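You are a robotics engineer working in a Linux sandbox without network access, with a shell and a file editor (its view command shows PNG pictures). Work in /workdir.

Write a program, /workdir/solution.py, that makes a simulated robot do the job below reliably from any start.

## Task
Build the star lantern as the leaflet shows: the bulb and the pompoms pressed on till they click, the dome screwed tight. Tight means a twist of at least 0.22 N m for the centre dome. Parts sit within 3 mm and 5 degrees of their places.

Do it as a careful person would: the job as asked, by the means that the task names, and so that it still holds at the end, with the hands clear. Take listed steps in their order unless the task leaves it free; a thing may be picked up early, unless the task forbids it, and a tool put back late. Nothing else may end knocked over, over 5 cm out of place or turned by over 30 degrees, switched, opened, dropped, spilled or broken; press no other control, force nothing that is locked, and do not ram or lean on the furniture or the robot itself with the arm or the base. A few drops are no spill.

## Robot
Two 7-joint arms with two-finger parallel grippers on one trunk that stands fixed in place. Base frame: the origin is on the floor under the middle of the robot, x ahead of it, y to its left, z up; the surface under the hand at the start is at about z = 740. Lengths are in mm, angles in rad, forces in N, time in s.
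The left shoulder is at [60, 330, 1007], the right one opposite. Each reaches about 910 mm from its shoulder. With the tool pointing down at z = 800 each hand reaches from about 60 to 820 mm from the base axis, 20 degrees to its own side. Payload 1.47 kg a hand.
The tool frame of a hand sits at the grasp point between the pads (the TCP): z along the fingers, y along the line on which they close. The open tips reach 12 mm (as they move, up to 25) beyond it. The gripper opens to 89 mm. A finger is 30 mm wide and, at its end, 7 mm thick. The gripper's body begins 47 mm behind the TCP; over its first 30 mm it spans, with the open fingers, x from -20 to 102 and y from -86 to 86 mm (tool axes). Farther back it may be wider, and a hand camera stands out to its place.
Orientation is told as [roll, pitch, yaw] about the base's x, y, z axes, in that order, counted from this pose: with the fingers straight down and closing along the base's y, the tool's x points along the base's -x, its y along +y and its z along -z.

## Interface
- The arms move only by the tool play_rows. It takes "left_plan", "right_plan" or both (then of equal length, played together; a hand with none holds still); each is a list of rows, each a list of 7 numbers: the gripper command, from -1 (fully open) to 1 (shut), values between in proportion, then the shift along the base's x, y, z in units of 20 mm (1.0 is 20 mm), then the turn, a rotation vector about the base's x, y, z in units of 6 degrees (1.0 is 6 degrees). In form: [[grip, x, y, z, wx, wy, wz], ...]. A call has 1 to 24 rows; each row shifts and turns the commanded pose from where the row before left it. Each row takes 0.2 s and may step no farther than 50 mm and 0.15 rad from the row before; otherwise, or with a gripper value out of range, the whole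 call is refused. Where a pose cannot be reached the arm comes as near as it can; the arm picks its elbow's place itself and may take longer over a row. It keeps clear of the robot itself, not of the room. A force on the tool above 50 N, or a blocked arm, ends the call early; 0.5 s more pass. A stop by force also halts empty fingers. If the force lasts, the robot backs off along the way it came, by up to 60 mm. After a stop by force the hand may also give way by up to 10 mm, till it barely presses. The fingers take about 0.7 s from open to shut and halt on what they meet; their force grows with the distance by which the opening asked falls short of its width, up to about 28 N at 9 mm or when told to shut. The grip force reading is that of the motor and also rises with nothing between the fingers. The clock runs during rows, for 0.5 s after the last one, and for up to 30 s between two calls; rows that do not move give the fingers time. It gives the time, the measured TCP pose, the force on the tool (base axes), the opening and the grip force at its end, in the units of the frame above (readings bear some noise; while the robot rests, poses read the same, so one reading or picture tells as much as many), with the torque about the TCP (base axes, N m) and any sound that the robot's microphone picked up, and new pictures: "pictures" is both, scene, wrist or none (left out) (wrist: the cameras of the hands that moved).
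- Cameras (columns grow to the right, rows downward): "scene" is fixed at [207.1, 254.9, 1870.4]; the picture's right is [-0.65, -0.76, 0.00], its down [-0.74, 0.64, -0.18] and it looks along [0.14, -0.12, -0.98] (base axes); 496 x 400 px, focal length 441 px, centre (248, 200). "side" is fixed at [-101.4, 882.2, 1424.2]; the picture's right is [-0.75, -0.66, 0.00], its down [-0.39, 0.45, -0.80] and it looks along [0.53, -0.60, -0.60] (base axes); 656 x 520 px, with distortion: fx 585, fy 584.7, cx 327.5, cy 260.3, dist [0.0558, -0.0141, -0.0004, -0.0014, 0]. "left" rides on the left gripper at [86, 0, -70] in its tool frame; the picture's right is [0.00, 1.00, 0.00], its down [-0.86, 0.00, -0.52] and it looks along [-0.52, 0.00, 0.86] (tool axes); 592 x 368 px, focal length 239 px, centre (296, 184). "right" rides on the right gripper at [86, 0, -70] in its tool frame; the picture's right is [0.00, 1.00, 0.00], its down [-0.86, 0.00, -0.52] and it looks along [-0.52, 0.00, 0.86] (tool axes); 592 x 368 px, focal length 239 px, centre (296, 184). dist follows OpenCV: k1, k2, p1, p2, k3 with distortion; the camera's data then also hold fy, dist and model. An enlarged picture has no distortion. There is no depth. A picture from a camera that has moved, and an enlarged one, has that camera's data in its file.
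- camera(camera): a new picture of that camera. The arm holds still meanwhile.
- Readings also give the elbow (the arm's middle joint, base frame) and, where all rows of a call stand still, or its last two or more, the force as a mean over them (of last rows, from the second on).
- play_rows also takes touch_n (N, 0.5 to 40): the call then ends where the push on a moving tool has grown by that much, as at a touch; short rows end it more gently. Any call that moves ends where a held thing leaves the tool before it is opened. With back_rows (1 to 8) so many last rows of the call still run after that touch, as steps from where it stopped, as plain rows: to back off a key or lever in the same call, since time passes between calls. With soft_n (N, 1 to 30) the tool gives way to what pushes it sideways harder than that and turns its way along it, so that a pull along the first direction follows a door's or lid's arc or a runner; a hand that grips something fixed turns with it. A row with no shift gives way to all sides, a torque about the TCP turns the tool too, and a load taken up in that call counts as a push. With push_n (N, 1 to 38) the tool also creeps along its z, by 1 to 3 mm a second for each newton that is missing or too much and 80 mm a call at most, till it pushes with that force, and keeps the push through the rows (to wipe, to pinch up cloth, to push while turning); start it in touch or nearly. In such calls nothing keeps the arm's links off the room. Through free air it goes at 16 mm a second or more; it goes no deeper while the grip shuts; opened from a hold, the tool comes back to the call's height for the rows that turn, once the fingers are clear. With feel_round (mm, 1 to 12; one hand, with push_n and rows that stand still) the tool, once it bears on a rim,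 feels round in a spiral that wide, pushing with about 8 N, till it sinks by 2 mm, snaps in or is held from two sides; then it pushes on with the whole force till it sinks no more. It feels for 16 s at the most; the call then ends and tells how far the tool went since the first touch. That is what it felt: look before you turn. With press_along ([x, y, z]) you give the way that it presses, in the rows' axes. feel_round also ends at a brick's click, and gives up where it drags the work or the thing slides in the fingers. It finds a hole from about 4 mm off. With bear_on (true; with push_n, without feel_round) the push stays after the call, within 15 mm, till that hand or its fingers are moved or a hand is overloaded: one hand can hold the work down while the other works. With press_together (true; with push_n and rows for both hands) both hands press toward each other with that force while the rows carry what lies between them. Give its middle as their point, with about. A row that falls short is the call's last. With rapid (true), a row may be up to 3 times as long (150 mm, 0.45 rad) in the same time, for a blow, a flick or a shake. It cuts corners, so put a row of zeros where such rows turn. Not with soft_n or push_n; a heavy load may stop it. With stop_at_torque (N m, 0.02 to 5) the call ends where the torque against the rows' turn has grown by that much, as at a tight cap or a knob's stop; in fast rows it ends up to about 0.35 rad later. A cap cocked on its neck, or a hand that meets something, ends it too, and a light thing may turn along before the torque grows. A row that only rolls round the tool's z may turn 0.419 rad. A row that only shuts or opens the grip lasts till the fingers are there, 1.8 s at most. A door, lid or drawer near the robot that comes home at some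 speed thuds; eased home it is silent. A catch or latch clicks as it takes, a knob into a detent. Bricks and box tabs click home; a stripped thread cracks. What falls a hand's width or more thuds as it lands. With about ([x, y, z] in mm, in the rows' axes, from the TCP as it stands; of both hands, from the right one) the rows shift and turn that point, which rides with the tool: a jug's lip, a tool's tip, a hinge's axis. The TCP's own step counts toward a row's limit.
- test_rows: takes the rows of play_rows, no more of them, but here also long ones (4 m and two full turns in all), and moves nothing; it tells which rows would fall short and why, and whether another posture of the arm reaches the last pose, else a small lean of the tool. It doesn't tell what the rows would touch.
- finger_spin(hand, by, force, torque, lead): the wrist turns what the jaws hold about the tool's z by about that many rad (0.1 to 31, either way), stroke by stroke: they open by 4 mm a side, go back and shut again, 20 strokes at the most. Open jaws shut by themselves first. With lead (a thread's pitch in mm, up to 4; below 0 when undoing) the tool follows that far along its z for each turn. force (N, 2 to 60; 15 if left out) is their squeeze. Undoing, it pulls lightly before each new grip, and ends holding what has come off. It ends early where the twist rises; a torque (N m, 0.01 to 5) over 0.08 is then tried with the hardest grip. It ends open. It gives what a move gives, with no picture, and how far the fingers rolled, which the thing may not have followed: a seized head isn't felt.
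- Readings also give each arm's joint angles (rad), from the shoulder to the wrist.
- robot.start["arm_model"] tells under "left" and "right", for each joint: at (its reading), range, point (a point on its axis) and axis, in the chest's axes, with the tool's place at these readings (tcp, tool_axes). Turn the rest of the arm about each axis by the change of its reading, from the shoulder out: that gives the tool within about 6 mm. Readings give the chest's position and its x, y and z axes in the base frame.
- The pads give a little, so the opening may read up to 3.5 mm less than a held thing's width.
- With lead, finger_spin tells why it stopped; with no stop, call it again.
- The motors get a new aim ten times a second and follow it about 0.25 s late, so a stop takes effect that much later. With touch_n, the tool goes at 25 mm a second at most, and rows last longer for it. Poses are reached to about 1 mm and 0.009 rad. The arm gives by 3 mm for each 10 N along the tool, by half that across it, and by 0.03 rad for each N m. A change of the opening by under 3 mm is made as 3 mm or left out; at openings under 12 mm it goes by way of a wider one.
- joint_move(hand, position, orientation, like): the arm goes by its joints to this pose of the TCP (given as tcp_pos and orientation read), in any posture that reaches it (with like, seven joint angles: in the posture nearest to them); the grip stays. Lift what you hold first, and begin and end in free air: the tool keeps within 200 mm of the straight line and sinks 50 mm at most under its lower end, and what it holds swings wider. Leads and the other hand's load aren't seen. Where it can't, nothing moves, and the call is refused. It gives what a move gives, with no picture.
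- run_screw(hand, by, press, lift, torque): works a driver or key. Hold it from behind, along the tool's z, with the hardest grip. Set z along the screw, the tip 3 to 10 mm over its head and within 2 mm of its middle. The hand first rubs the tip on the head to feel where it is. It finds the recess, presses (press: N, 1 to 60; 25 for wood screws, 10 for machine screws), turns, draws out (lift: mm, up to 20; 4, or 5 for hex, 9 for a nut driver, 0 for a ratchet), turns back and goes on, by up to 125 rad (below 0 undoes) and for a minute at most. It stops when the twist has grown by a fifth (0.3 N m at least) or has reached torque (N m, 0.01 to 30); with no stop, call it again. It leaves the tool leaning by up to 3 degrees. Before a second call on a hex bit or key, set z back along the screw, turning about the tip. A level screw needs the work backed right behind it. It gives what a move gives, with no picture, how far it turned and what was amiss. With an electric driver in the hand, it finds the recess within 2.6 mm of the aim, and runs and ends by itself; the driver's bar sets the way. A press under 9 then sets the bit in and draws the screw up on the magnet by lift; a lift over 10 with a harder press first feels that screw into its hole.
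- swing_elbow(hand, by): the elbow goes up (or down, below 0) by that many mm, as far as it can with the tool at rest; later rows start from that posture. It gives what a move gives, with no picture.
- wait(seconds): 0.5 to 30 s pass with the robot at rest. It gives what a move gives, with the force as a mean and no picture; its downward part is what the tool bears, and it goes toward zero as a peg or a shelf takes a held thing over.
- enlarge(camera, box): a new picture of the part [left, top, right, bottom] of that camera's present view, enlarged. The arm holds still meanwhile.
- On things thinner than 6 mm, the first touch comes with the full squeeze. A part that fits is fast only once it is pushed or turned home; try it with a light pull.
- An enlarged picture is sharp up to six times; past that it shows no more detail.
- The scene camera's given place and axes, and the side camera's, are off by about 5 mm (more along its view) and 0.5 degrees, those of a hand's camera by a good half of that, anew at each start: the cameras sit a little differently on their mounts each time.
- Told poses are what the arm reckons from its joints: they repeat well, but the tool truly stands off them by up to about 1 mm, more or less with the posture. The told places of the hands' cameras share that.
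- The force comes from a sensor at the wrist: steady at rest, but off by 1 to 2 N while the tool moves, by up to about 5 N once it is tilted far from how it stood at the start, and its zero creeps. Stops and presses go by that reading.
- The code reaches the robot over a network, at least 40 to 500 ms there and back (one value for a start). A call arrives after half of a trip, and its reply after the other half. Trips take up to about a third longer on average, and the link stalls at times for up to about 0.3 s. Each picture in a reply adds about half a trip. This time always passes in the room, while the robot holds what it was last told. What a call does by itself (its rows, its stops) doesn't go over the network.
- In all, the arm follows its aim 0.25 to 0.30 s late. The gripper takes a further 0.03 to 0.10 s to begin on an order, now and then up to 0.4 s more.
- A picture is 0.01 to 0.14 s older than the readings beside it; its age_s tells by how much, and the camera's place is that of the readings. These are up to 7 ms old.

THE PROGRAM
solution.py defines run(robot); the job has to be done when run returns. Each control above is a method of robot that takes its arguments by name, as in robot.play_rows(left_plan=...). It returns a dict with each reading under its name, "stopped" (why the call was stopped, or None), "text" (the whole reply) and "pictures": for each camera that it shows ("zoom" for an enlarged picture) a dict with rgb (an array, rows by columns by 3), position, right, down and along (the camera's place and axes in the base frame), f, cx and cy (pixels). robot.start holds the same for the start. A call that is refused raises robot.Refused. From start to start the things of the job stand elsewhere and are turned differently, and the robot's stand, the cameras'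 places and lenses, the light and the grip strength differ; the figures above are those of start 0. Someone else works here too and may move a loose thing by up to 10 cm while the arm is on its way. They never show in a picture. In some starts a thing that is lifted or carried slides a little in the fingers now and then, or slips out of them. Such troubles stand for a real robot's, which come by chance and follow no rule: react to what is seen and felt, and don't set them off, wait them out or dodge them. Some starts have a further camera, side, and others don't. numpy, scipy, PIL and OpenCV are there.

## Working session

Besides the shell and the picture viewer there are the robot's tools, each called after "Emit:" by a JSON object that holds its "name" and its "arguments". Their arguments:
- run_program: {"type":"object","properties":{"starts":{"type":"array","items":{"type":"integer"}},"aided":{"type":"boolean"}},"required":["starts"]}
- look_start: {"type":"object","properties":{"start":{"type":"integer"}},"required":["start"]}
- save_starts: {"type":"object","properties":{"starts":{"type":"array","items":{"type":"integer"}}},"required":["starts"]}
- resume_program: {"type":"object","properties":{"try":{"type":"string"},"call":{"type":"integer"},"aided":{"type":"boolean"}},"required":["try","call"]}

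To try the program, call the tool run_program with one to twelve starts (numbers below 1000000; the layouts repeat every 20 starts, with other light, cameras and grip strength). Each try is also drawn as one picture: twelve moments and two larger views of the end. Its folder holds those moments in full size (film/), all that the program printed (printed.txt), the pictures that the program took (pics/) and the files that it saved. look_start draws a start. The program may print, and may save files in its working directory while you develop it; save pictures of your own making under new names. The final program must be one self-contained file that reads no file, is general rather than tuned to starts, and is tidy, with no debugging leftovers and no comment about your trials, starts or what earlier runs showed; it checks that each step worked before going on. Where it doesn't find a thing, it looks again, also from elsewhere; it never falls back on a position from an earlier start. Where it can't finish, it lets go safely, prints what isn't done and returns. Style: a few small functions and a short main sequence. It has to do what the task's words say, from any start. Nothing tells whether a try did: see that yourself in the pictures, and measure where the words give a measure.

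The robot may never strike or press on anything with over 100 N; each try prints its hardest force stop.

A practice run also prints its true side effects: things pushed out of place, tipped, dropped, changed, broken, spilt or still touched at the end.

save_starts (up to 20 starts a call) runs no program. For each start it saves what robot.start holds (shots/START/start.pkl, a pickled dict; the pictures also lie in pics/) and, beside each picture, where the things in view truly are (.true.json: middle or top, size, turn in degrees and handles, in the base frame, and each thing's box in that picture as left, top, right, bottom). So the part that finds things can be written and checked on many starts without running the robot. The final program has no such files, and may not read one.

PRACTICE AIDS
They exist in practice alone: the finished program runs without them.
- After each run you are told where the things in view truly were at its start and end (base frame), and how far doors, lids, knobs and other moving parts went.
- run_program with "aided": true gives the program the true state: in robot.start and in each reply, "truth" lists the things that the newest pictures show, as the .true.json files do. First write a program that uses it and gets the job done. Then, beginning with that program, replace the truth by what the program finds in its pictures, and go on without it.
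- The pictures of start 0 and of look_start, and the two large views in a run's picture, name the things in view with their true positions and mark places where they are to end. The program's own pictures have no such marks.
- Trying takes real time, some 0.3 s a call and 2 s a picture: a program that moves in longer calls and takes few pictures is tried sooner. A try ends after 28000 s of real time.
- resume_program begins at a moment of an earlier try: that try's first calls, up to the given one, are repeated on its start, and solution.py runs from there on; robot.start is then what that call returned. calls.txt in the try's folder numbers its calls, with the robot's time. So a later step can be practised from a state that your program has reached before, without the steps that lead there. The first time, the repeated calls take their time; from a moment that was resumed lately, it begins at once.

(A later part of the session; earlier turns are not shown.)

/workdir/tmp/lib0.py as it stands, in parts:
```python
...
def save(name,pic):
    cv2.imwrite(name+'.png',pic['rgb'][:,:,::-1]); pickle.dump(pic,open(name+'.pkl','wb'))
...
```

```bash
cd /workdir; cat src/a_vision.py
```

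```text
"""Build the star lantern, guided by the hand cameras and by touch.

Poses are 4 x 4 matrices in the base frame, lengths are in mm, angles in rad. Every thing is
known by a model of its edges, which is fitted to the pictures.
"""
from contextlib import suppress
from dataclasses import dataclass
from itertools import product

import cv2
import numpy as np
from numpy import pi, radians
from numpy.linalg import inv, norm
from scipy.spatial import ConvexHull
from scipy.spatial.transform import Rotation

TABLE, TRAY = 740, 744      # heights of the table top and of the trays' floors
TRAVEL = 870                # height of the TCP at which an empty hand clears the lantern
RED, GOLD, GREEN, BLUE = (-40, 18), (20, 65), (95, 180), (195, 245)     # ranges of hue, in degrees


# ---------------------------------------------------------------- geometry

def pose(x=0, y=0, z=0, rx=0, ry=0, rz=0):
    """The pose with this shift and this rotation vector."""
    T = np.eye(4)
    T[:3, :3], T[:3, 3] = Rotation.from_rotvec([rx, ry, rz]).as_matrix(), (x, y, z)
    return T


def at(T, points):
    return np.asarray(points, float) @ T[:3, :3].T + T[:3, 3]


def unit(v):
    return v / norm(v, axis=-1, keepdims=True).clip(1e-9)


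def turn_of(T):
    return Rotation.from_matrix(T[:3, :3]).as_rotvec()


def raised(T, z):
    """The same pose at height z."""
    return pose(z=z - T[2, 3]) @ T


class Shape:
    """Samples along a thing's edges, and the convex solids of which it is made.

    A sample is a point, a step along the edge and the normals of the two faces that meet there.
    These normals are zero at a sharp edge, which shows from all sides.
    """

    def __init__(self, edges=(), solids=()):
        self.edges, self.solids = np.reshape(edges, (-1, 4, 3)), list(solids)
        self.points = self.edges[:, 0]

    def __add__(self, other):
        return Shape(np.vstack([self.edges, other.edges]), self.solids + other.solids)

    def moved(self, T):
        edges, back = self.edges @ T[:3, :3].T, inv(T)
        edges[:, 0] += T[:3, 3]
        return Shape(edges, [(planes @ back, at(T, corners)) for planes, corners in self.solids])

    def hides(self, points, eye):
        rays, hidden = unit(eye - points), np.zeros(len(points), bool)
        for planes, corners in self.solids:
            towards = unit(eye - corners.mean(0))
            near = (rays @ towards > (unit(eye - corners) @ towards).min()) & ~hidden
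            if near.any():
                slope = rays[near] @ planes[:, :3].T + 1e-12
                cut = -(points[near] @ planes[:, :3].T + planes[:, 3] + 0.3) / slope
                hidden[near] = np.where(slope < 0, cut, 0).max(1) < np.where(slope > 0, cut, 1e9).min(1)
        return hidden

    def outline(self, eye, every=1):
        """The samples that show as edges from eye."""
        facing = np.einsum('nij,nj->ni', self.edges[:, 2:], eye - self.points)
        edges = self.edges[facing.prod(1) <= 0][::every]
        return edges[~self.hides(edges[:, 0], eye)]

    def gap(self, points):
        """About how far the nearest of the points is from the solids."""
        return min((points @ p[:, :3].T + p[:, 3]).max(1).min(initial=99) for p, _ in self.solids)


def solid(*corners):
    corners = np.vstack(corners)
    return Shape(solids=[(np.unique(ConvexHull(corners).equations.round(4), axis=0), corners)])


def wire(starts, ends, normals=0):
    """Straight edges, sampled every 2 mm or so."""
    starts, ends = np.reshape(starts, (-1, 3)), np.reshape(ends, (-1, 3))
    counts = np.ceil(norm(ends - starts, axis=1) / 2).astype(int).clip(1)
    edges = np.zeros((len(starts), 4, 3))
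    edges[:, 0], edges[:, 1], edges[:, 2:] = starts, (ends - starts) / counts[:, None], normals
    edges = np.repeat(edges, counts, axis=0)
    edges[:, 0] += edges[:, 1] * np.concatenate([np.arange(n) + 0.5 for n in counts])[:, None]
    return Shape(edges)


def loop(ring):
    return wire(ring, np.roll(ring, -1, 0))


def trim(starts, ends, radius):
    """Thin round beads, each of which shows as two edges."""
    along = unit(ends - starts)
    across = unit(np.cross(along, (0, 0, 1)))
    sides = circle(1, np.arange(12) * pi / 6) @ np.stack([across, np.cross(along, across)], 1)
    faces = np.stack([sides + np.roll(sides, shift, 1) for shift in (1, -1)], 2).reshape(-1, 2, 3)
    return wire(starts[:, None] + radius * sides, ends[:, None] + radius * sides, faces)


def ring(outline, z):
    return np.c_[outline, np.full(len(outline), z)]


def circle(radius, angles=np.arange(24) * pi / 12):
    return radius * np.c_[np.cos(angles), np.sin(angles)]


def loft(*rings, smooth=0.8):
    """The convex body through rings that lie one above the other. Its foot shows as no edge."""
    here = np.array(rings, float)
    after = np.roll(here, -1, 1)
    faces = unit(np.cross(after[1:] - here[:-1], here[1:] - after[:-1]))
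    above = np.vstack([faces[1:], np.broadcast_to([0, 0, 1.0], faces[:1].shape)])
    normals = np.stack([np.r_[faces, faces], np.r_[above, np.roll(faces, 1, 1)]], 2).reshape(-1, 2, 3)
    normals[normals.prod(1).sum(1) < smooth] = 0
    return wire(np.r_[here[1:], here[:-1]], np.r_[after[1:], here[1:]], normals) + solid(*rings)


def lathe(*profile, x=0, y=0):
    return loft(*[ring(circle(r) + (x, y), z) for r, z in profile])


def capped(radius, bottom, shoulder, top):
    """A cylinder with a rounded top."""
    cap = circle(1, np.linspace(0, 1.56, 6)) * (radius, top - shoulder) + (0, shoulder)
    return lathe((radius, bottom), *cap) + rim(radius, bottom)


def rim(radius, z, x=0, y=0):
    return loop(ring(circle(radius) + (x, y), z))


def wedge(base, apex, half_width):
    return np.array([[base, half_width], [base, -half_width], [apex, 0]])


# ---------------------------------------------------------------- the kit and the hand

DOWN = np.diag([-1.0, 1, -1, 1])    # the tool with its fingers down, closing along y
FIFTHS = [pose(rz=k * 2 * pi / 5) for k in range(5)]
ANY_TURN = [pose(rz=k * pi / 12) for k in range(24)]


def frame_shape():
    """The frame, with its hub at the origin and one arm along x."""
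    centres = (132.1, 16.9), (117.2, 16.9), (117.2, -16.9), (132.1, -16.9)
    pad = np.vstack([circle(5, radians([0, 30, 60, 90]) + k * pi / 2) + c for k, c in enumerate(centres)])
    boss = wedge(43.7, 103.5, 24.2)
    arm = (loft(ring(pad, 0), ring(pad, 5), smooth=0.7)
           + wire([(41.5, 30.1, 5), (41.5, -30.1, 5)], [(112.5, 5, 5), (112.5, -5, 5)])
           + loft(ring(boss, 5), ring(boss, 10.4), ring(wedge(45.2, 99.5, 22), 13.6), smooth=0.95)
           + lathe((4.1, 5), (4.1, 21.2), x=125.1) + lathe((2.85, 21.2), (2.85, 29.4), x=125.1)
           + lathe((2.8, 5), (2.8, 18.4), x=124.3, y=14.2) + lathe((2.8, 5), (2.8, 18.4), x=124.3, y=-14.2))
    hub = lathe((27.1, 5), (27.1, 32)) + lathe((18.2, 32), (18.2, 55.4)) + rim(5.1, 56)
    return sum((arm.moved(T) for T in FIFTHS), hub)


def point_shape():
    """A star point, with the middle of its base at the origin and its apex along x."""
    foot, top, peak = ring(wedge(0, 69.3, 28), 0), ring(wedge(0, 69.3, 28), 16.9), np.array([[3.7, 0, 26.7]] * 3)
    shape = solid(foot, top, peak) + loop(foot) + wire(foot, top)
    shape += trim(np.r_[top, top], np.r_[np.roll(top, 1, 0), peak], 0.6)
    for facet in np.array([top[0], top[2], peak[0]]), np.array([top[1], top[2], peak[0]]):
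        inlay = (facet + facet.mean(0)) / 2 + (0, 0, 0.3)
        shape += trim(inlay, np.roll(inlay, 1, 0), 0.4)
    return shape


def arc_shape():
    """A ring arc, with the middle between its holes at the origin and its bulge along x."""
    angles = np.linspace(-0.473, 0.473, 8)
    sides = np.array([ring(circle(r, angles) - (109.1, 0), z) for r in (116.5, 133.8) for z in (0, 16)])
    pieces = [solid(*sides[:, k:k + 2]) for k in range(7)]
    eyes = [lathe((8.4, 0), (8.4, 16), y=y) + rim(3, 16, y=y) for y in (61.5, -61.5)]
    return sum(pieces + eyes, wire(sides[:, :-1], sides[:, 1:]) + trim(sides[1, 1:-1], sides[3, 1:-1], 0.6))


def tip(width):
    """How far the fingertips reach beyond the TCP at this opening."""
    return np.sqrt(55 ** 2 - (width / 2 - 8.9) ** 2) - 30


def box(x, y, z):
    return np.array(list(product(x, y, z)), float)


def fingers(width):
    """Both fingers in the tool frame, with the edges that stand out in the hand's own camera."""
    edges = wire([(14.6, 2.6, -1.3), (16.3, 6.8, -5), (-11, -0.05, -2.1), (-14, -0.05, -6)],
                 [(14.6, 6.2, -1.3), (16.3, 6.8, -12), (11, -0.05, -2.1), (-14, -0.05, -34)])
    finger = (edges + solid(box((-16, 16), (0, 7), (-40, 0))) + solid(box((-12, 12), (7, 14), (-40, -9)))
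              + solid(box((-16, 16), (0, 24), (-36,)), box((-18, 18), (-8, 50), (-66,))))
    finger = finger.moved(pose(y=width / 2, z=tip(width)))
    return finger + finger.moved(np.diag([1.0, -1, 1, 1]))


FRAME = frame_shape()
HOLDER = lathe((11, 0), (11, 8.5)) + rim(11, 0)     # in which the bulb stands on its tray
PALM = solid(box((-20, 102), (-45, 45), (-47, -77)), box((-45, 110), (-45, 45), (-150,)))


@dataclass(eq=False)
class Kind:
    name: str
    shape: Shape
    hues: tuple             # range of a strong colour on it, in degrees; None for a pale thing
    seats: list             # its places on the frame
    grip: tuple             # x and z of the TCP on the part; the fingers close along its x
    width: float            # opening that the fingers read when they hold it
    opening: float          # opening with which they come down over it
    round: bool = True
    sink: float = 0         # how far above its seat it stands when it is first felt

    def __post_init__(self):
        self.middle = (self.shape.points.min(0) + self.shape.points.max(0)) / 2
        self.radius = norm((self.shape.points - self.middle)[:, :2], axis=1).max()
        self.turns = ANY_TURN if self.round else ANY_TURN[:1]
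        self.holds = [inv(pose(self.grip[0], 0, self.grip[1], rz=side) @ DOWN) for side in (pi / 2, -pi / 2)]


@dataclass(eq=False)
class Part:
    kind: Kind
    pose: np.ndarray
    agreement: float = 0    # share of its edges that showed where it was found

    @property
    def middle(self):
        return at(self.pose, self.kind.middle)

    @property
    def shape(self):
        return self.kind.shape.moved(self.pose)

    @property
    def sure(self):
        return self.agreement > (0.58 if self.kind.round else 0.48)


BULB = Kind('bulb', capped(7.85, 8.6, 23.7, 31.8) + rim(7.85, 18.7) + lathe((3.8, 0), (3.8, 8.6)) + rim(3.8, 0),
            None, [pose(z=47)], (0, 37), 16, 45, sink=1.5)
POINT = Kind('star point', point_shape(), RED, [T @ pose(x=41.2, z=5) for T in FIFTHS],
             (34.5, 27.5), 68.8, 84, round=False, sink=10.5)
HALO = Kind('halo disc', lathe((48.2, 0), (48.2, 4.6)) + lathe((24.4, 4.6), (24.4, 14.2)) + rim(48.2, 0)
            + rim(45.65, 4.6) + rim(36.9, 4.6) + rim(33.1, 4.6) + rim(24.4, 4.6) + rim(18.5, 14.2),
            GOLD, [pose(z=31.7)], (0, 29.3), 48.8, 72)
DOME = Kind('dome', capped(23.7, 0, 35.7, 46.8) + rim(23.7, 35.7), GOLD, [pose(z=45.8)], (0, 37), 47.7, 70, sink=6)
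ARC = Kind('ring arc', arc_shape(), GREEN, [T @ pose(rz=pi / 5) @ pose(x=108.5, z=5) for T in FIFTHS],
           (15.8, 28.1), 17.9, 40, round=False)
POMPOM = Kind('pompom', capped(12.6, 0, 11.8, 24.2), GOLD, [T @ pose(x=125.1, z=21.2) for T in FIFTHS],
              (0, 27.7), 24.8, 45, sink=1.2)
STEPS = BULB, POINT, HALO, DOME, ARC, POMPOM


# ---------------------------------------------------------------- seeing

class View:
    """A picture, taken from the pose camera. screen is whatever is known to block the view."""

    def __init__(self, picture, camera, screen):
        self.camera, self.screen, self.f = camera, screen, picture['f']
        self.centre = np.array([picture['cx'], picture['cy']]) - 0.5
        self.rgb = np.ascontiguousarray(picture['rgb'])
        self.size = np.array(self.rgb.shape[1::-1])
        self.colours = cv2.split(cv2.cvtColor(cv2.blur(self.rgb, (3, 3)) / np.float32(255), cv2.COLOR_RGB2HSV))
        self.image = cv2.GaussianBlur(np.sqrt(self.rgb + np.float32(8)), (0, 0), 0.8)
        dy, dx = np.gradient(self.image, axis=(0, 1))
        slopes = np.dstack([norm(c * dx + s * dy, axis=2) for c, s in circle(1, np.arange(8) * pi / 8)])
        slopes = (slopes - 1.5 * np.roll(slopes, 4, 2)).clip(0)
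        self.edginess = np.float32(slopes / (slopes + 0.3))     # by direction of the edge

    def pixels(self, points):
        """Where points, given in the camera's frame, show."""
        return points[..., :2] / points[..., 2:].clip(1) * self.f + self.centre

    def inside(self, pixels):
        return ((pixels > 3) & (pixels < self.size - 4)).all(-1)

    def ground(self, pixels, z):
        """The points at height z that show at these pixels."""
        rays = np.c_[(pixels - self.centre) / self.f, np.ones(len(pixels))] @ self.camera[:3, :3].T
        return self.camera[:3, 3] + rays * (z - self.camera[2, 3]) / rays[:, 2:]

    def outline(self, shape, T, every=1):
        """The visible samples of shape at pose T: points in the camera's frame, normals, lengths."""
        edges = shape.outline(at(inv(T), self.camera[:3, 3]), every)
        edges = edges[~self.screen.hides(at(T, edges[:, 0]), self.camera[:3, 3])]
        seen = inv(self.camera) @ T
        points = at(seen, edges[:, 0])
        steps = self.pixels(at(seen, edges[:, 0] + edges[:, 1])) - self.pixels(points)
        return points, unit(steps)[:, ::-1] * (1, -1), norm(steps, axis=1) * points[:, 2] / self.f

    def search(self, shape, T, span, step):
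        """The pose within span (shifts and turns in T's axes) that lays most edges on the picture's."""
        radius = norm(shape.points, axis=1).mean()
        grids = [np.linspace(-s, s, 2 * int(np.ceil(s * lever / step)) + 1)
                 for s, lever in zip(span, [1, 1, 1, radius, radius, radius])]
        shifts = np.array(list(product(*grids[:3]))) @ T[:3, :3].T
        slack = 2 * int(step / 2 * self.f / at(inv(self.camera) @ T, shape.points.mean(0))[2]) + 1
        edginess = cv2.blur(cv2.dilate(self.edginess, np.ones((slack, slack))), (slack, slack))
        edginess[[0, -1]] = edginess[:, [0, -1]] = 0.1
        best = 0, T
        for turn in product(*grids[3:]):
            turned = T @ pose(0, 0, 0, *turn)
            points, normals, lengths = self.outline(shape, turned, max(1, int(step)))
            pixels = self.pixels(np.float32(shifts @ self.camera[:3, :3])[:, None] + np.float32(points))
            u, v = (pixels + 0.5).astype(int).clip(0, self.size - 1).transpose(2, 0, 1)
            ways = np.rint(np.arctan2(normals[:, 1], normals[:, 0]) * 8 / pi).astype(int) % 8
            scores = edginess[v, u, ways] @ lengths / (lengths.sum() + 10)
            if scores.max() > best[0]:
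                best = scores.max(), pose(*shifts[scores.argmax()]) @ turned
        return best[1]

    def nearest_edges(self, pixels, normals, reach):
        """The offset along each normal to an edge within reach (in pixels), and how clear that is."""
        offsets = np.arange(-np.ceil(2 * reach), np.ceil(2 * reach) + 1) / 2
        lines = pixels[:, None] + offsets[:, None] * normals[:, None]
        colours = sum(cv2.remap(self.image, np.float32(lines + side * normals[:, None, ::-1] * (1, -1)), None,
                                cv2.INTER_LINEAR, borderMode=cv2.BORDER_REPLICATE) for side in (-1.5, 0, 1.5))
        slopes = norm(np.gradient(colours / 3, 0.5, axis=1), axis=2)
        before, here, after, offsets = slopes[:, :-2], slopes[:, 1:-1], slopes[:, 2:], offsets[1:-1]
        peaks = (here >= before) & (here > after) & (here > 0.12)
        best = np.arange(len(here)), (peaks * here / (here + 0.4) * np.exp(-(offsets / reach) ** 2)).argmax(1)
        exact = offsets + (after - before) / (2 * here - before - after).clip(1e-6) / 4
        return (exact * peaks)[best], (peaks * here ** 2 / (here ** 2 + 0.08))[best]

    def refine(self, shape, T, spread, reach=2.0):
        """Pull the edges onto the picture's. Gives the pose and the share of edges that agree."""
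        move, firmness = np.zeros(6), np.diag(1 / np.maximum(spread, 1e-5) ** 2)
        for reach in np.geomspace(reach, 0.6, 4):
            now = T @ pose(*move)
            points, normals, lengths = self.outline(shape, now)
            shown = self.inside(self.pixels(points))
            points, normals, lengths = points[shown], normals[shown], lengths[shown]
            if lengths.sum() < 20:
                return T, 0
            pixel = np.median(points[:, 2]) / self.f
            reach = max(reach, 2.5 * pixel)
            offsets, clear = self.nearest_edges(self.pixels(points), normals, reach / pixel)
            back = inv(now) @ self.camera
            pull = np.c_[normals, -(normals * points[:, :2]).sum(1) / points[:, 2]] @ back[:3, :3].T
            pull = np.c_[pull, np.cross(at(back, points), pull)]
            wanted, change = offsets * points[:, 2] / self.f, np.zeros(6)
            for _ in range(5):
                weights = lengths * clear / (1 + ((wanted - pull @ change) / reach * 2.5) ** 2)
                change = np.linalg.solve(pull.T * weights @ pull + firmness,
                                         pull.T * weights @ wanted - firmness @ move)
            move += change
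        agree = clear * np.exp(-((wanted - pull @ change) / max(0.6, pixel)) ** 2)
        return T @ pose(*move), agree @ lengths / lengths.sum()

    def fit(self, shape, T, span, step=1.5):
        """Search, then refine the same shifts and turns."""
        return self.refine(shape, self.search(shape, T, span, step), span, max(step, 1))

    def cover(self, shape):
        """The pixels that the shape's solids cover."""
        mask = np.zeros(self.rgb.shape[:2], np.uint8)
        for _, corners in shape.solids:
            pixels = self.pixels(at(inv(self.camera), corners))
            cv2.fillConvexPoly(mask, cv2.convexHull(np.int32(pixels.round())), 1)
        return cv2.dilate(mask, np.ones((5, 5))) > 0

    def coloured(self, hues, saturation):
        hue, strength, value = self.colours
        return ((hue - hues[0]) % 360 < hues[1] - hues[0]) & (strength > saturation) & (value > 0.12)

    def patches(self, kind):
        """Sets of pixels with the colour of this kind of part, the largest first."""
        _, strength, value = self.colours
        table = np.median(strength[self.coloured(GREEN, 0.1)]) if kind is ARC else 0.15
        pale = (strength < 0.2) & (value > 0.3) | self.coloured(GOLD, 0.2)
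        mask = self.coloured(kind.hues, table + 0.17) if kind.hues else pale
        _, labels = cv2.connectedComponents(cv2.morphologyEx(np.uint8(mask), cv2.MORPH_CLOSE, np.ones((3, 3))))
        sizes = np.bincount(labels.ravel())[1:]
        return (labels == 1 + label for label in np.argsort(-sizes)[:(sizes > 25).sum()])

    def floor(self, shape):
        """The height of what the shape stands on, by the colour around it: a tray, the table or neither."""
        inner = np.uint8(self.cover(shape))
        around = cv2.dilate(inner, np.ones((15, 15))) > (inner | self.cover(self.screen))
        trays = np.zeros_like(inner)    # filled in, since glare takes the colour from their middles
        edges, _ = cv2.findContours(np.uint8(self.coloured(BLUE, 0.15)), cv2.RETR_EXTERNAL, cv2.CHAIN_APPROX_SIMPLE)
        for edge in edges:
            cv2.fillConvexPoly(trays, cv2.convexHull(edge), 1)
        blue, green = trays[around].sum(), self.coloured(GREEN, 0.12)[around].sum()
        return None if blue + green < 0.5 * around.sum() else TRAY if blue > 0.5 * green else TABLE

    def locate(self, part, span, turn):
        """Fit a part anew that may be shifted and turned on what it rests on."""
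        kind, centred = part.kind, pose(*part.middle)
        free = np.array([1, 1, 0, 0, 0, not kind.round])
        shape = (kind.shape + HOLDER if kind is BULB else kind.shape).moved(inv(centred) @ part.pose)
        rough = self.search(shape, centred, free * (span, span, 0, 0, 0, turn), 3)
        T, agreement = self.fit(shape, rough, free * (5, 5, 0, 0, 0, 0.1))
        return Part(kind, T @ inv(centred) @ part.pose, agreement)

    def identify(self, kind, patch):
        """The best fit of this kind of part to a patch of pixels, if that is wholly in view and of the right size."""
        pixels = np.argwhere(patch)[:, ::-1]
        centre, radius = cv2.minEnclosingCircle(np.float32(self.ground(pixels, TRAY + kind.middle[2])[:, :2]))
        sized = 0.35 * kind.radius < radius < 1.5 * np.hypot(kind.radius, kind.middle[2])
        if not (sized and self.inside(pixels).all()):
            return None
        part = self.locate(Part(kind, pose(*centre - kind.middle[:2], TRAY)), 8 + abs(radius - kind.radius), pi)
        floor = self.floor(part.shape)
        if floor == TABLE:
            part = self.locate(Part(kind, pose(z=TABLE - TRAY) @ part.pose), 0, 0)
        return Part(kind, part.pose, part.agreement * (1 if floor else 0.7))


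def find_parts(view):
    """The loose parts in a view. Where two fits overlap, the larger and surer one counts."""
    taken, parts = view.cover(view.screen), []
    fits = [view.identify(kind, patch & ~taken)
            for kind in STEPS for patch in view.patches(kind) if (patch & ~taken).sum() > 25]
    for part in sorted(filter(None, fits), key=lambda part: (0.45 - part.agreement) * part.kind.radius):
        cover = view.cover(part.shape)
        if part.sure and (cover & taken).sum() < 0.4 * cover.sum():
            parts.append(part)
            taken |= cover
    return parts
```

```bash
cd /workdir; cat src/b_job.py
```

```text
# ---------------------------------------------------------------- moving

CENTRE, FOCAL = np.array([296, 184]), 239       # of a hand camera, in pixels
POSTURE = [0, -0.4, 0, 2.2, 0, 1, 0]            # an arm's usual joint angles
LEAFLET = 150                                   # the leaflet stands at least this far behind the frame's hub
SIDES = (0, 210), (1.6, 260), (4.7, 260), (3.1, 300)    # headings and radii of the views over the table


class Setback(Exception):
    """A step that didn't work."""


class Arm:
    def __init__(self, robot, side):
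        self.robot, self.side, self.sign = robot, side, 1 if side == 'left' else -1
        self.shoulder = np.array([60, self.sign * 330, 1007])
        self.mount, self.opening, self.held, self.heard = None, 89, None, ''
        self.read(robot.start)

    def read(self, reply):
        self.tool = pose(*reply[self.side + '_tcp_pos'])
        self.tool[:3, :3] = Rotation.from_euler('xyz', reply[self.side + '_orientation']).as_matrix() @ DOWN[:3, :3]
        self.width, self.force = reply[self.side + '_width'], reply[self.side + '_force']
        self.joints = reply[self.side + '_joint angles']
        self.heard += reply['text'].partition('heard:')[2]

    def bearing(self, T):
        return np.arctan2(*(T[:2, 3] - self.shoulder[:2])[::-1])

    def wrist(self, T):
        """How far the wrist stands from its clockwise end at this pose, out of one turn."""
        return (np.arctan2(-T[0, 1], T[1, 1]) - self.bearing(T)) % (2 * pi)

    def swing(self, T):
        """The turn about the vertical that takes the tool to T without passing the wrist's end."""
        now = np.unwrap([pi + self.sign * self.joints[6], self.wrist(self.tool)])[1]    # it may be just past an end
        return self.wrist(T) + self.bearing(T) - now - self.bearing(self.tool)

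    def reaches(self, T, slack=0):
        """Whether T lies in the arm's easy range, widened by slack (in mm and degrees)."""
        x, y, z = at(T, (0, 0, -247)) - self.shoulder
        return np.hypot(np.hypot(x, y) - 76, z) < 628 + slack and abs(self.wrist(T) - pi) < radians(158 + slack)

    def poses(self, kind, place, hold, slack=0):
        """The tool's poses within reach that have a part, held so, at a place."""
        return [T for T in (place @ turn @ inv(hold) for turn in kind.turns) if self.reaches(T, slack)]

    def play(self, steps, **options):
        """Play rows of shifts and turns. Tells why they were stopped, if they were."""
        rows = [[1 - self.opening / 44.5, *map(float, step)] for step in steps / np.repeat([20, radians(6)], 3)]
        for first in range(0, len(rows), 24):
            reply = self.robot.play_rows(**{self.side + '_plan': rows[first:first + 24]}, **options)
            self.read(reply)
            if self.held and abs(self.width - self.held.width) > 4:
                kind, self.held = self.held, None
                raise Setback(f'the {kind.name} is not in the fingers')
            if reply['stopped']:
                return reply['stopped']
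        return ''

    def go(self, T, step=45, **options):
        """Move the tool straight to T. Tells why it was stopped, if it was."""
        shift, swing = (T - self.tool)[:3, 3], self.swing(T)
        lean = turn_of(T @ inv(self.tool) @ pose(rz=-swing))
        count = 1 + int(max(norm(shift) / step, (abs(swing) + norm(lean)) / 0.14))
        if options:     # a touch is measured from the start of its call, so there must be only one
            count = min(count, 24)
        way = [pose(0, 0, 0, *lean * t) @ pose(rz=swing * t) for t in np.linspace(0, 1, count + 1)]
        return self.play([[*shift / count, *turn_of(b @ inv(a))] for a, b in zip(way, way[1:])], **options)

    def travel(self, T, step=45):
        """Move through free air."""
        if self.go(T, step) or norm((T - self.tool)[:3, 3]) > 10:
            raise Setback(f'the {self.side} arm did not get through')

    def descend(self, T):
        """Move down slowly, where nothing should be in the way."""
        if self.go(T, 5, touch_n=5) or self.force[2] > 3.5:
            raise Setback(f'the {self.side} hand met something on its way down')

    def inward(self):
        """The horizontal direction toward the shoulder. A push from below bends the arm the other way."""
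        return unit((self.shoulder - self.tool[:3, 3]) * (1, 1, 0))

    def park(self):
        """Go to the side of the table; by the joints if the arm is stuck or far from its usual posture."""
        place = pose(330, self.sign * 520, 1020)
        T = place @ pose(rz=self.bearing(place) + pi) @ DOWN
        self.rise()
        with suppress(Setback):
            self.travel(T)
            if abs(np.subtract(self.joints, POSTURE)).max() < 1.5:
                return
        self.rise(950)
        with suppress(self.robot.Refused):
            self.read(self.robot.joint_move(
                hand=self.side, position=T[:3, 3].tolist(), like=POSTURE,
                orientation=Rotation.from_matrix((T @ DOWN)[:3, :3]).as_euler('xyz').tolist()))
        self.travel(T)

    def rise(self, z=TRAVEL):
        if self.tool[2, 3] < z - 1:
            self.go(raised(self.tool, z), 15)

    def grip(self, opening, held=None):
        """Set the fingers' opening; held is the kind of part that they should then hold."""
        self.held = held
        if opening != self.opening:
            self.opening = opening
            self.play(np.zeros((1, 6)))

    def let_go(self):
        """Lower what the hand holds till it rests on something, and come away."""
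        if self.held:
            with suppress(Setback):
                self.go(raised(self.tool, TABLE + tip(self.width)), 3, touch_n=4)
        if self.width > 5:
            self.grip(max(self.opening, min(89, self.width + 8)))
        self.rise()

    def picture(self, middle, half):
        """An enlarged picture around a pixel; half is its share of the whole view."""
        half = min(half, 1) * CENTRE
        middle = np.clip(middle, half, 2 * CENTRE - half)
        reply = self.robot.enlarge(camera=self.side, box=np.r_[middle - half, middle + half].tolist())
        return reply['pictures']['zoom']

    def look(self, target, radius, load=Shape()):
        """A view of what lies within radius of a point; the fingers and their load are in the way."""
        camera = self.tool @ self.mount
        x, y, z = at(inv(camera), target)
        picture = self.picture(CENTRE + np.array([x, y]) * FOCAL / z, radius * FOCAL / z / CENTRE[1])
        return View(picture, camera, (load + fingers(self.width)).moved(self.tool))

    def calibrate(self):
        """Find where the camera sits on the hand, from a picture of the fingers."""
        self.grip(55)
        picture, told = self.picture(CENTRE + (0, 75), 0.42), np.eye(4)
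        told[:3] = np.transpose([picture[key] for key in ('right', 'down', 'along', 'position')])
        told[:3, :3] = Rotation.from_matrix(told[:3, :3]).as_matrix()
        view, edges = View(picture, told, Shape()), Shape(fingers(self.width).edges)
        seen = view.search(edges, self.tool, (12, 9, 12, 0, 0, 0), 1)
        seen, agreement = view.refine(edges, seen, (3, 3, 3, 0.002, 0.002, 0.002), 1.5)
        if agreement < 0.7:
            raise Setback(f'the {self.side} camera does not show its fingers clearly')
        self.mount = inv(seen) @ told


# ---------------------------------------------------------------- building

class Job:
    def __init__(self, robot):
        self.arms = Arm(robot, 'left'), Arm(robot, 'right')
        self.frame = pose(490, 200, TABLE)      # pose of the frame; until it is found, the middle of the search
        self.fitted = []        # parts on it, with poses in its own frame
        self.loose = []         # parts that were seen lying about
        self.spots = []         # where parts lay before they were taken

    def lantern(self):
        return sum((part.shape for part in self.fitted), FRAME)

    def free_seats(self, kind):
        return [seat for seat in kind.seats if not any(part.pose is seat for part in self.fitted)]

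    def spare(self, kind):
        """As many loose parts of this kind as are still needed, the surest first."""
        parts = sorted((part for part in self.loose if part.kind is kind), key=lambda part: -part.agreement)
        return parts[:len(self.free_seats(kind))]

    def obstacles(self):
        return np.vstack([at(self.frame, self.lantern().points)] + [part.shape.points for part in self.loose])

    def top_near(self, start, end, margin):
        """Height of the tallest thing within margin of the way from start to end."""
        points, way = self.obstacles(), (end - start)[:2]
        across = points[:, :2] - start[:2]
        across -= np.outer((across @ way / (way @ way + 1e-9)).clip(0, 1), way)
        return points[norm(across, axis=1) < margin, 2].max(initial=TRAY + 6)

    def make_room(self, arm):
        """Take the other arm out of the way, and get this one ready to travel."""
        for each in self.arms:
            if abs(each.joints[0]) > 1.9 or each is not arm and norm(abs(each.tool[:2, 3]) - (330, 520)) > 10:
                each.park()
        arm.rise()

    def overview(self, x, y, heading, radius):
        """A view of the table around a place, from about this side."""
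        arm = self.arms[int(y < 0)]
        self.make_room(arm)
        turns = np.sign(y) * (heading + np.arange(25) / 4)
        arm.travel(next(filter(arm.reaches, (pose(x, y, 1100, rz=turn) @ pose(x=-130) @ DOWN for turn in turns))))
        if arm.mount is None:
            arm.calibrate()
        arm.grip(89)
        return arm.look((x - 20, y, TABLE), radius)

    def find_frame(self, view, span, target=(0, 0, 0)):
        """Look for the frame within span of where it was, most exactly at a point on it. Tells whether it was found."""
        lantern, frame = self.lantern(), self.frame
        if span:
            frame = view.search(lantern, frame, (span, span, 0, 0, 0, min(span / 120, pi / 5)), min(span / 5, 7))
        frame, _ = view.fit(lantern, frame, (7, 7, 0, 0, 0, 0.08 if span else 0.04), 2)
        exact, agreement = view.refine(lantern, frame, (2, 2, 1.5, 0.008, 0.008, 0.01), 1.2)
        if agreement < (0.36 if span else 0.5):
            return False
        level = pose(rz=turn_of(exact @ inv(frame))[2]) @ frame
        self.frame = pose(*(at(exact, target) - at(level, target))[:2]) @ level
        return True

    def track_frame(self, arm, target, load=Shape()):
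        """Measure the frame's pose anew, looking at a point on it, from higher up if need be. Gives that view."""
        for height, radius, span in (0, 90, 0), (0, 130, 20), (1050, 260, 130):
            arm.rise(height)
            view = arm.look(at(self.frame, target), radius, load)
            if self.find_frame(view, span, target):
                return view
        raise Setback('the frame is not where it was')

    def on_leaflet(self, part):
        """Whether what looks like a part is just a picture of one."""
        behind, aside, _ = part.middle - self.frame[:3, 3]
        return behind > LEAFLET and abs(aside) < 170

    def survey(self, kind, sides):
        """Look for the frame and the loose parts, from more of the sides if one of this kind is missing."""
        for arm in self.arms:
            arm.park()
        framed = False
        for heading, radius in sides:
            for y in 200, -130, 530:
                view = self.overview(np.clip(self.frame[0, 3], 450, 530), y, heading, radius)
                framed = framed or self.find_frame(view, 200)
                if not framed:
                    break
                view.screen += self.lantern().moved(self.frame)
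                found = [part for part in find_parts(view) if not self.on_leaflet(part)]
                self.loose = found + [old for old in self.loose if all(norm(old.middle - p.middle) > 20 for p in found)]
            if framed and len(self.spare(kind)) == len(self.free_seats(kind)):
                break
        if not (framed and self.spare(kind)):
            raise Setback(f'no {kind.name if framed else "frame"} was found')

    def overhang(self, T):
        """How far the hand stands out behind the frame, where the leaflet is."""
        return max(0, at(T, PALM.solids[0][1])[:, 0].max() - self.frame[0, 3] - LEAFLET)

    def best_pose(self, arm, kind, place, hold):
        """Of the tool's poses for this, the one with most room around the hand and the least turning."""
        hand, points = fingers(kind.opening) + PALM, self.obstacles()
        points = points[norm(points - place[:3, 3], axis=1) < 170][::3]
        poses = arm.poses(kind, place, hold) or arm.poses(kind, place, hold, 7)
        if not poses:
            raise Setback(f'the {kind.name} is out of reach')
        return min(poses, key=lambda T: abs(arm.swing(T)) + self.overhang(T) / 10
                   - min(hand.gap(at(inv(T), points)), 6))

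    def relay_spots(self, kind):
        """The emptied spots from which one of the arms could bring such a part to a seat."""
        seat = self.frame @ self.free_seats(kind)[0]
        for spot in self.spots:
            place = raised(pose(*spot.middle - at(spot.pose, kind.middle)) @ spot.pose, spot.pose[2, 3])
            roomy = spot.kind.radius >= kind.radius and self.top_near(spot.middle, spot.middle, 30) < TRAY + 7
            if roomy and any(arm.poses(kind, place, hold) and arm.poses(kind, seat, hold)
                             for arm, hold in product(self.arms, kind.holds)):
                yield Part(kind, place)

    def plan(self, kind):
        """Choose arm, part, hold and goal (a seat, or else a relay spot). What suits the other arm least goes first."""
        spots, options = list(self.relay_spots(kind)), []
        for (arm, other), part, hold in product((self.arms, self.arms[::-1]), self.spare(kind), kind.holds):
            if not arm.poses(kind, part.pose, hold):
                continue
            remote = norm(part.middle - other.shoulder)
            for seat in self.free_seats(kind):
                for T in arm.poses(kind, self.frame @ seat, hold):
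                    cost = 5 * self.overhang(T) - remote - norm(T[:3, 3] - other.shoulder)
                    options.append((cost, arm, part, hold, Part(kind, seat)))
            for spot in spots:
                if arm.poses(kind, spot.pose, hold):
                    options.append((1000 - remote + norm(spot.middle - other.shoulder), arm, part, hold, spot))
        if not options:
            raise Setback(f'no {kind.name} can be brought to its place')
        return min(options, key=lambda option: option[0])[1:]

    def pick(self, arm, part, hold):
        """Take a loose part, after a last look from just above. Gives it as seen there, and how it is held."""
        kind = part.kind
        above = self.top_near(part.middle, part.middle, 70) + tip(kind.opening) + 8
        self.loose.remove(part)
        self.make_room(arm)
        arm.opening = kind.opening
        grasp = self.best_pose(arm, kind, part.pose, hold)
        arm.travel(raised(grasp, TRAVEL))
        arm.descend(raised(grasp, above))
        part = arm.look(part.middle, kind.radius + 30).locate(part, 15, 0.2)
        if not part.sure:
            raise Setback(f'the {kind.name} is not where it was')
        grasp = self.best_pose(arm, kind, part.pose, hold)
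        arm.travel(raised(grasp, above - 2))
        arm.descend(grasp)
        arm.grip(0, kind)
        self.spots.append(part)
        return part, pose(z=(arm.tool - grasp)[2, 3]) @ hold

    def carry(self, arm, hold, place):
        """Bring the held part to just above a place."""
        kind = arm.held
        T = self.best_pose(arm, kind, place, hold)
        start, end = at(arm.tool @ hold, kind.middle), at(place, kind.middle)
        hang = (T - place)[2, 3] + 10
        high = hang + self.top_near(start, end, max(kind.radius, 40) + 20)
        arm.rise(high)
        arm.travel(raised(T, high), 30)
        low = hang + self.top_near(end, end, kind.radius + 5)
        if low < high - 5:
            arm.descend(raised(T, low))

    def lower(self, arm, hold, place, stop_above, feel=False):
        """Lower the held part toward a place till it touches. Gives its height over that place."""
        T = min((place @ turn @ inv(hold) for turn in arm.held.turns), key=lambda T: abs(arm.swing(T)))
        arm.go(raised(T, arm.tool[2, 3] - 2))
        if arm.go(pose(z=stop_above) @ T, 2, touch_n=4) and feel and (arm.tool - T)[2, 3] > arm.held.sink + 2:
            arm.play(np.zeros((3, 6)), push_n=8, feel_round=3)
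        return (arm.tool - T)[2, 3]

    def set_down(self, arm, hold, spot):
        self.carry(arm, hold, spot.pose)
        self.lower(arm, see_hold(arm, hold), spot.pose, -8)
        arm.grip(spot.kind.opening)
        self.loose.append(Part(spot.kind, spot.pose, 1))

    def seat(self, arm, hold, part):
        """Bring the held part onto its seat, which it should meet at a known height."""
        kind, seen = part.kind, hold
        for _ in range(4):
            self.carry(arm, seen, self.frame @ part.pose)
            seen, aimed, hover = see_hold(arm, hold), self.frame, arm.tool
            self.track_frame(arm, part.middle, kind.shape.moved(seen))
            if norm((self.frame - aimed)[:3, 3]) + norm((arm.tool - hover)[:3, 3]) < 12:
                arm.heard = ''
                drop = kind is POINT
                height = self.lower(arm, seen, self.frame @ part.pose, kind.sink - (1 if drop else 5), not drop)
                if abs(height - kind.sink) < 3:
                    return
        raise Setback(f'the {kind.name} did not go onto its seat')

    def draw_nearer(self, arm):
        """Slide the lantern, held by its dome, toward the robot if a stud is at the end of the arms' reach."""
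        studs = at(self.frame, [seat[:3, 3] for seat in POMPOM.seats])
        excess = max(min(norm((stud - each.shoulder)[:2]) for each in self.arms) for stud in studs) - 680
        if excess > 0:
            arm.go(pose(x=-excess) @ arm.tool, 3, touch_n=12)
            self.frame = pose(*(arm.tool - self.frame)[:2, 3]) @ self.frame

    def check(self, arm, part):
        """Look whether a part that was let go sits in its place."""
        others = self.lantern()
        self.fitted.append(part)
        for height in TRAVEL, 940, 1010:
            arm.rise(height)
            view = self.track_frame(arm, part.middle)
            view.screen += others.moved(self.frame)
            place = self.frame @ part.pose
            seen, agreement = view.refine(part.kind.shape, place, (1, 1, 0.5, 0.01, 0.01, 0.02 * (not part.kind.round)))
            if agreement > 0.45 and norm(at(seen - place, part.kind.middle)) < 3:
                return
        self.fitted.remove(part)
        raise Setback(f'the {part.kind.name} does not sit in its place')

    def move_one(self, kind):
        """Fit one part of this kind, or move it to a spot from which that can be done."""
        arm, part, hold, goal = self.plan(kind)
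        part, hold = self.pick(arm, part, hold)
        if not any(goal.pose is seat for seat in kind.seats):
            return self.set_down(arm, hold, goal)
        try:
            self.seat(arm, hold, goal)
        except Setback:
            if arm.held:
                self.set_down(arm, hold, part)
            raise
        if kind in (BULB, POMPOM):
            press_home(arm, kind)
        if kind is DOME:
            screw_tight(arm, self.frame[:3, 3])
            self.draw_nearer(arm)
        arm.grip(kind.width + 7 if kind is POINT else kind.opening)
        self.check(arm, goal)

    def fit_all(self, kind):
        """Fit every part of this kind; after a setback, look around and try again. Tells whether it worked."""
        setbacks, lost = 0, False
        for _ in range(2 * len(kind.seats) + 6):
            try:
                if lost or not self.spare(kind):
                    self.survey(kind, np.roll(SIDES, -max(setbacks - 1, 0), 0))
                lost = False
                self.move_one(kind)
            except Setback as setback:
                print(setback)
                setbacks, lost = setbacks + 1, True
                for arm in self.arms:
                    arm.let_go()
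            if setbacks == 5 or not self.free_seats(kind):
                break
        return not self.free_seats(kind)


def see_hold(arm, hold):
    """How the held part sits in the fingers now: it may have slid along them, sunk or tipped."""
    kind = arm.held
    view = arm.look(at(arm.tool @ hold, kind.middle), kind.radius + 20)
    pivot = pose(y=at(hold, (-109.1, 0, 0))[1] if kind is ARC else 0, z=15)
    shape, start = kind.shape.moved(inv(pivot) @ hold), arm.tool @ pivot
    slide = np.array([3, 0.3, 0, 0, 0, 0.3] if kind is ARC else [18, 0.3, 0, 0, 0, 0 if kind.round else 0.03])
    level, agreement = view.fit(shape, start, slide + (0, 0, 1, 0, 0, 0), 1)
    rough = view.search(shape, start, slide + (0, 0, 10, 0, 0.3, 0), 1.5 + kind.radius / 50)
    free, better = view.fit(shape, rough, np.minimum(slide, (2, 1, 0, 0, 0, 0.03)) + (0, 0, 2, 0, 0.1, 0), 1)
    return pivot @ inv(start) @ (free if better > agreement + 0.08 else level) @ inv(pivot) @ hold


def press_home(arm, kind):
    """Press the held part on till it clicks; with the fingertips if the grip alone won't do."""
    def press(T, forces):
        for force in forces:
            if 'snap' not in arm.heard:
                arm.go(pose(*8 * arm.inward() - (0, 0, 23)) @ T, 1.1, touch_n=force)

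    grasp = arm.tool
    press(grasp, (14, 24))
    if 'snap' not in arm.heard:
        top = pose(z=2 * kind.middle[2] - kind.grip[1] + tip(0)) @ grasp
        arm.grip(kind.opening)
        arm.go(pose(z=8) @ top, 10)
        arm.grip(0)
        press(top, (28, 35, 40))
        arm.go(pose(z=20) @ top, 10)
    if 'snap' not in arm.heard:
        raise Setback(f'the {kind.name} did not click')


def screw_tight(arm, hub):
    """Screw the held dome down in strokes and tighten it, twice over, pressing the frame onto the table."""
    def twist(angle, step, **options):
        return 'torque' in arm.play(np.tile([0, 0, 0, 0, 0, -step], (int(angle / step), 1)), **options)

    def grip_anew(middle):
        arm.grip(DOME.width + 18)
        arm.play(np.zeros((3, 6)))
        arm.go(pose(*middle[:2], TABLE + 86, rz=arm.bearing(arm.tool) + radians(330)) @ DOWN)
        arm.grip(0, DOME)

    def tighten(push):
        arm.play(np.tile([*arm.inward() * push / 40, 0, 0, 0], (6, 1)), push_n=push)
        return twist(0.2, 0.009, push_n=push, stop_at_torque=0.32)

    push = 15
    for stroke in range(8):
        grip_anew(arm.tool[:3, 3] if stroke else hub)
        if twist(radians(265), 0.14, push_n=6, stop_at_torque=0.07):
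            if tighten(push) and tighten(push):
                return
            push = min(push + 4, 23)
    raise Setback('the dome did not come tight')


def run(robot):
    job = Job(robot)
    try:
        for kind in STEPS:
            if not job.fit_all(kind):
                break
        for arm in job.arms:
            arm.park()
    except (Setback, robot.Refused) as trouble:
        print(trouble)
        for arm in job.arms:
            arm.let_go()
    missing = [f'{len(job.free_seats(kind))} x {kind.name}' for kind in STEPS if job.free_seats(kind)]
    print('Not fitted: ' + ', '.join(missing) if missing else 'The lantern is built.')
```

View /workdir/runs/031_start118/film.png

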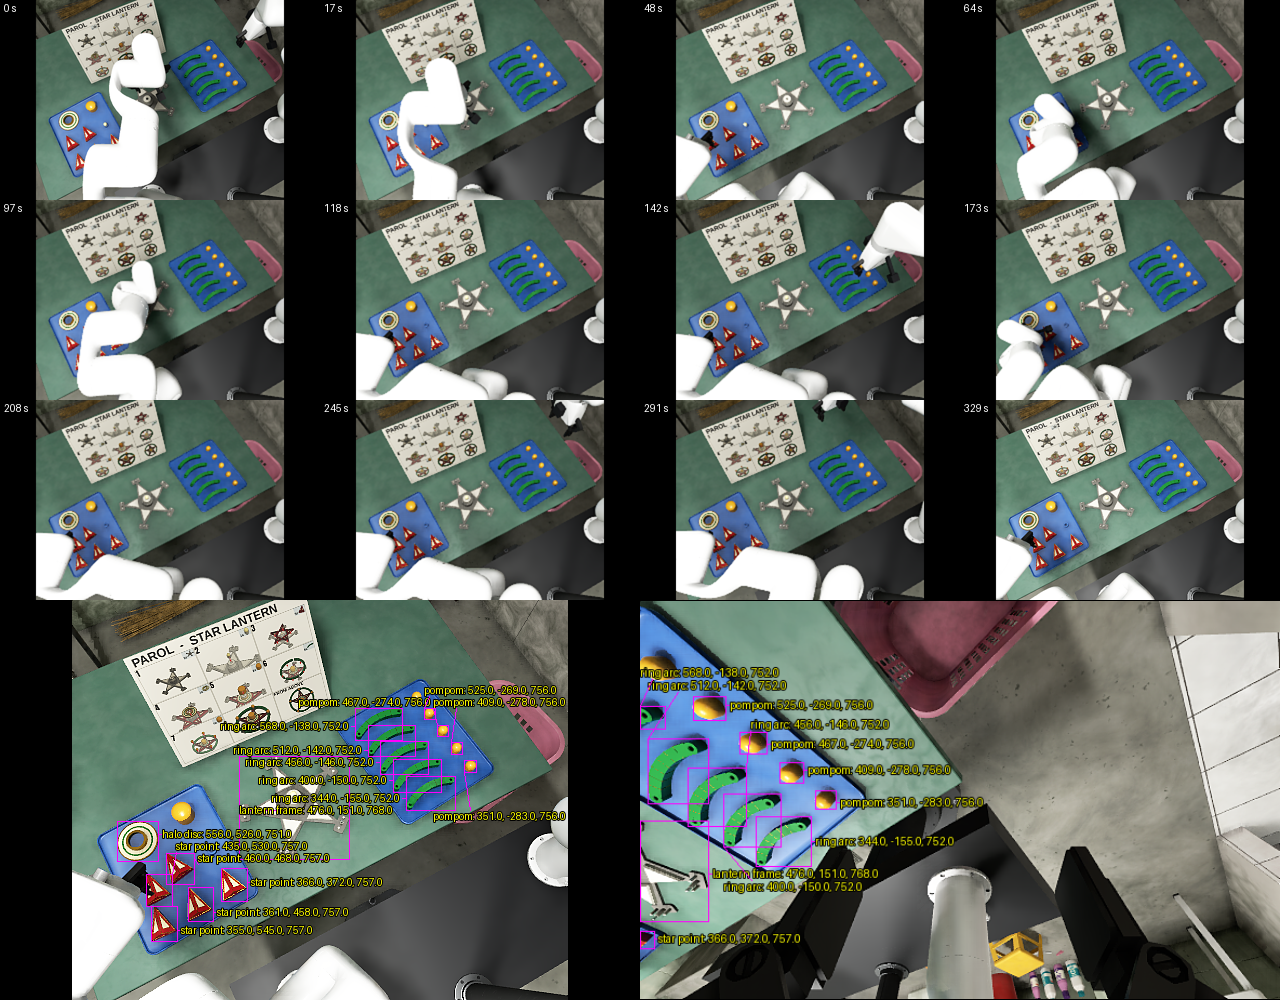

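```bash
cd /workdir; ls runs/031_start118; cut -c1-220 runs/031_start118/calls.txt | sed -n 30,150p
```

```text
calls.txt
film
film.png
pics
printed.txt
solution.py
30 71.1 s enlarge
31 71.4 s enlarge
32 72.5 s play_rows
33 74.4 s play_rows
34 91.7 s play_rows
35 93.9 s play_rows
36 97.4 s play_rows
37 98.6 s play_rows
38 100.0 s play_rows
39 100.0 s enlarge
40 105.8 s play_rows
41 106.8 s play_rows
42 110.6 s play_rows
43 110.7 s enlarge
44 111.9 s play_rows
45 113.7 s play_rows
46 117.2 s play_rows
47 118.0 s play_rows
48 123.5 s play_rows
49 124.7 s play_rows
50 124.8 s enlarge
51 133.8 s play_rows
52 134.9 s play_rows
53 140.3 s play_rows
54 141.6 s play_rows
55 141.7 s enlarge
56 149.7 s play_rows
57 150.9 s play_rows
58 155.3 s play_rows
59 155.3 s enlarge
60 163.9 s play_rows
61 166.5 s play_rows
62 170.3 s play_rows
63 170.4 s enlarge
64 171.4 s play_rows
65 173.1 s play_rows
66 174.1 s play_rows
67 176.0 s play_rows
68 179.8 s play_rows
69 180.6 s play_rows
70 184.4 s play_rows
71 184.5 s enlarge
72 194.9 s play_rows
73 199.5 s play_rows
74 199.5 s enlarge
75 207.7 s play_rows
76 211.5 s play_rows
77 211.6 s enlarge
78 219.2 s play_rows
79 223.0 s play_rows
80 223.0 s enlarge
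81 224.0 s play_rows
82 225.8 s play_rows
83 226.6 s play_rows
84 228.6 s play_rows
85 232.4 s play_rows
86 233.2 s play_rows
87 235.2 s play_rows
88 235.2 s enlarge
89 242.3 s play_rows
90 245.1 s play_rows
91 245.2 s enlarge
92 250.9 s play_rows
93 253.0 s play_rows
94 253.1 s enlarge
95 260.8 s play_rows
96 264.6 s play_rows
97 264.7 s enlarge
98 265.6 s play_rows
99 267.3 s play_rows
100 268.3 s play_rows
101 270.3 s play_rows
102 274.1 s play_rows
103 275.7 s play_rows
104 278.6 s play_rows
105 278.7 s enlarge
106 287.9 s play_rows
107 290.8 s play_rows
108 290.8 s enlarge
109 297.2 s play_rows
110 299.3 s play_rows
111 299.3 s enlarge
112 309.8 s play_rows
113 313.7 s play_rows
114 313.8 s enlarge
115 315.6 s play_rows
116 317.2 s play_rows
117 318.2 s play_rows
118 320.2 s play_rows
119 324.0 s play_rows
120 326.4 s joint_move
121 327.1 s play_rows
122 328.7 s play_rows
```

```bash
cd /workdir; python3 - <<'E'
from PIL import Image
ns=['051','073','093','114','134']
import os
ims=[]
for n in ['066','073','078','083','097','101']:
    p=f'runs/031_start118/pics/{n}_zoom.png'
    im=Image.open(p); print(n, im.size); ims.append(im.resize((592,368)))
W=Image.new('RGB',(592*2,368*3))
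for i,im in enumerate(ims): W.paste(im,((i%2)*592,(i//2)*368))
W.save('tmp/m.png')
E
```

```text
066 (592, 368)
073 (592, 368)
078 (592, 368)
083 (592, 368)
097 (592, 368)
101 (592, 368)
```

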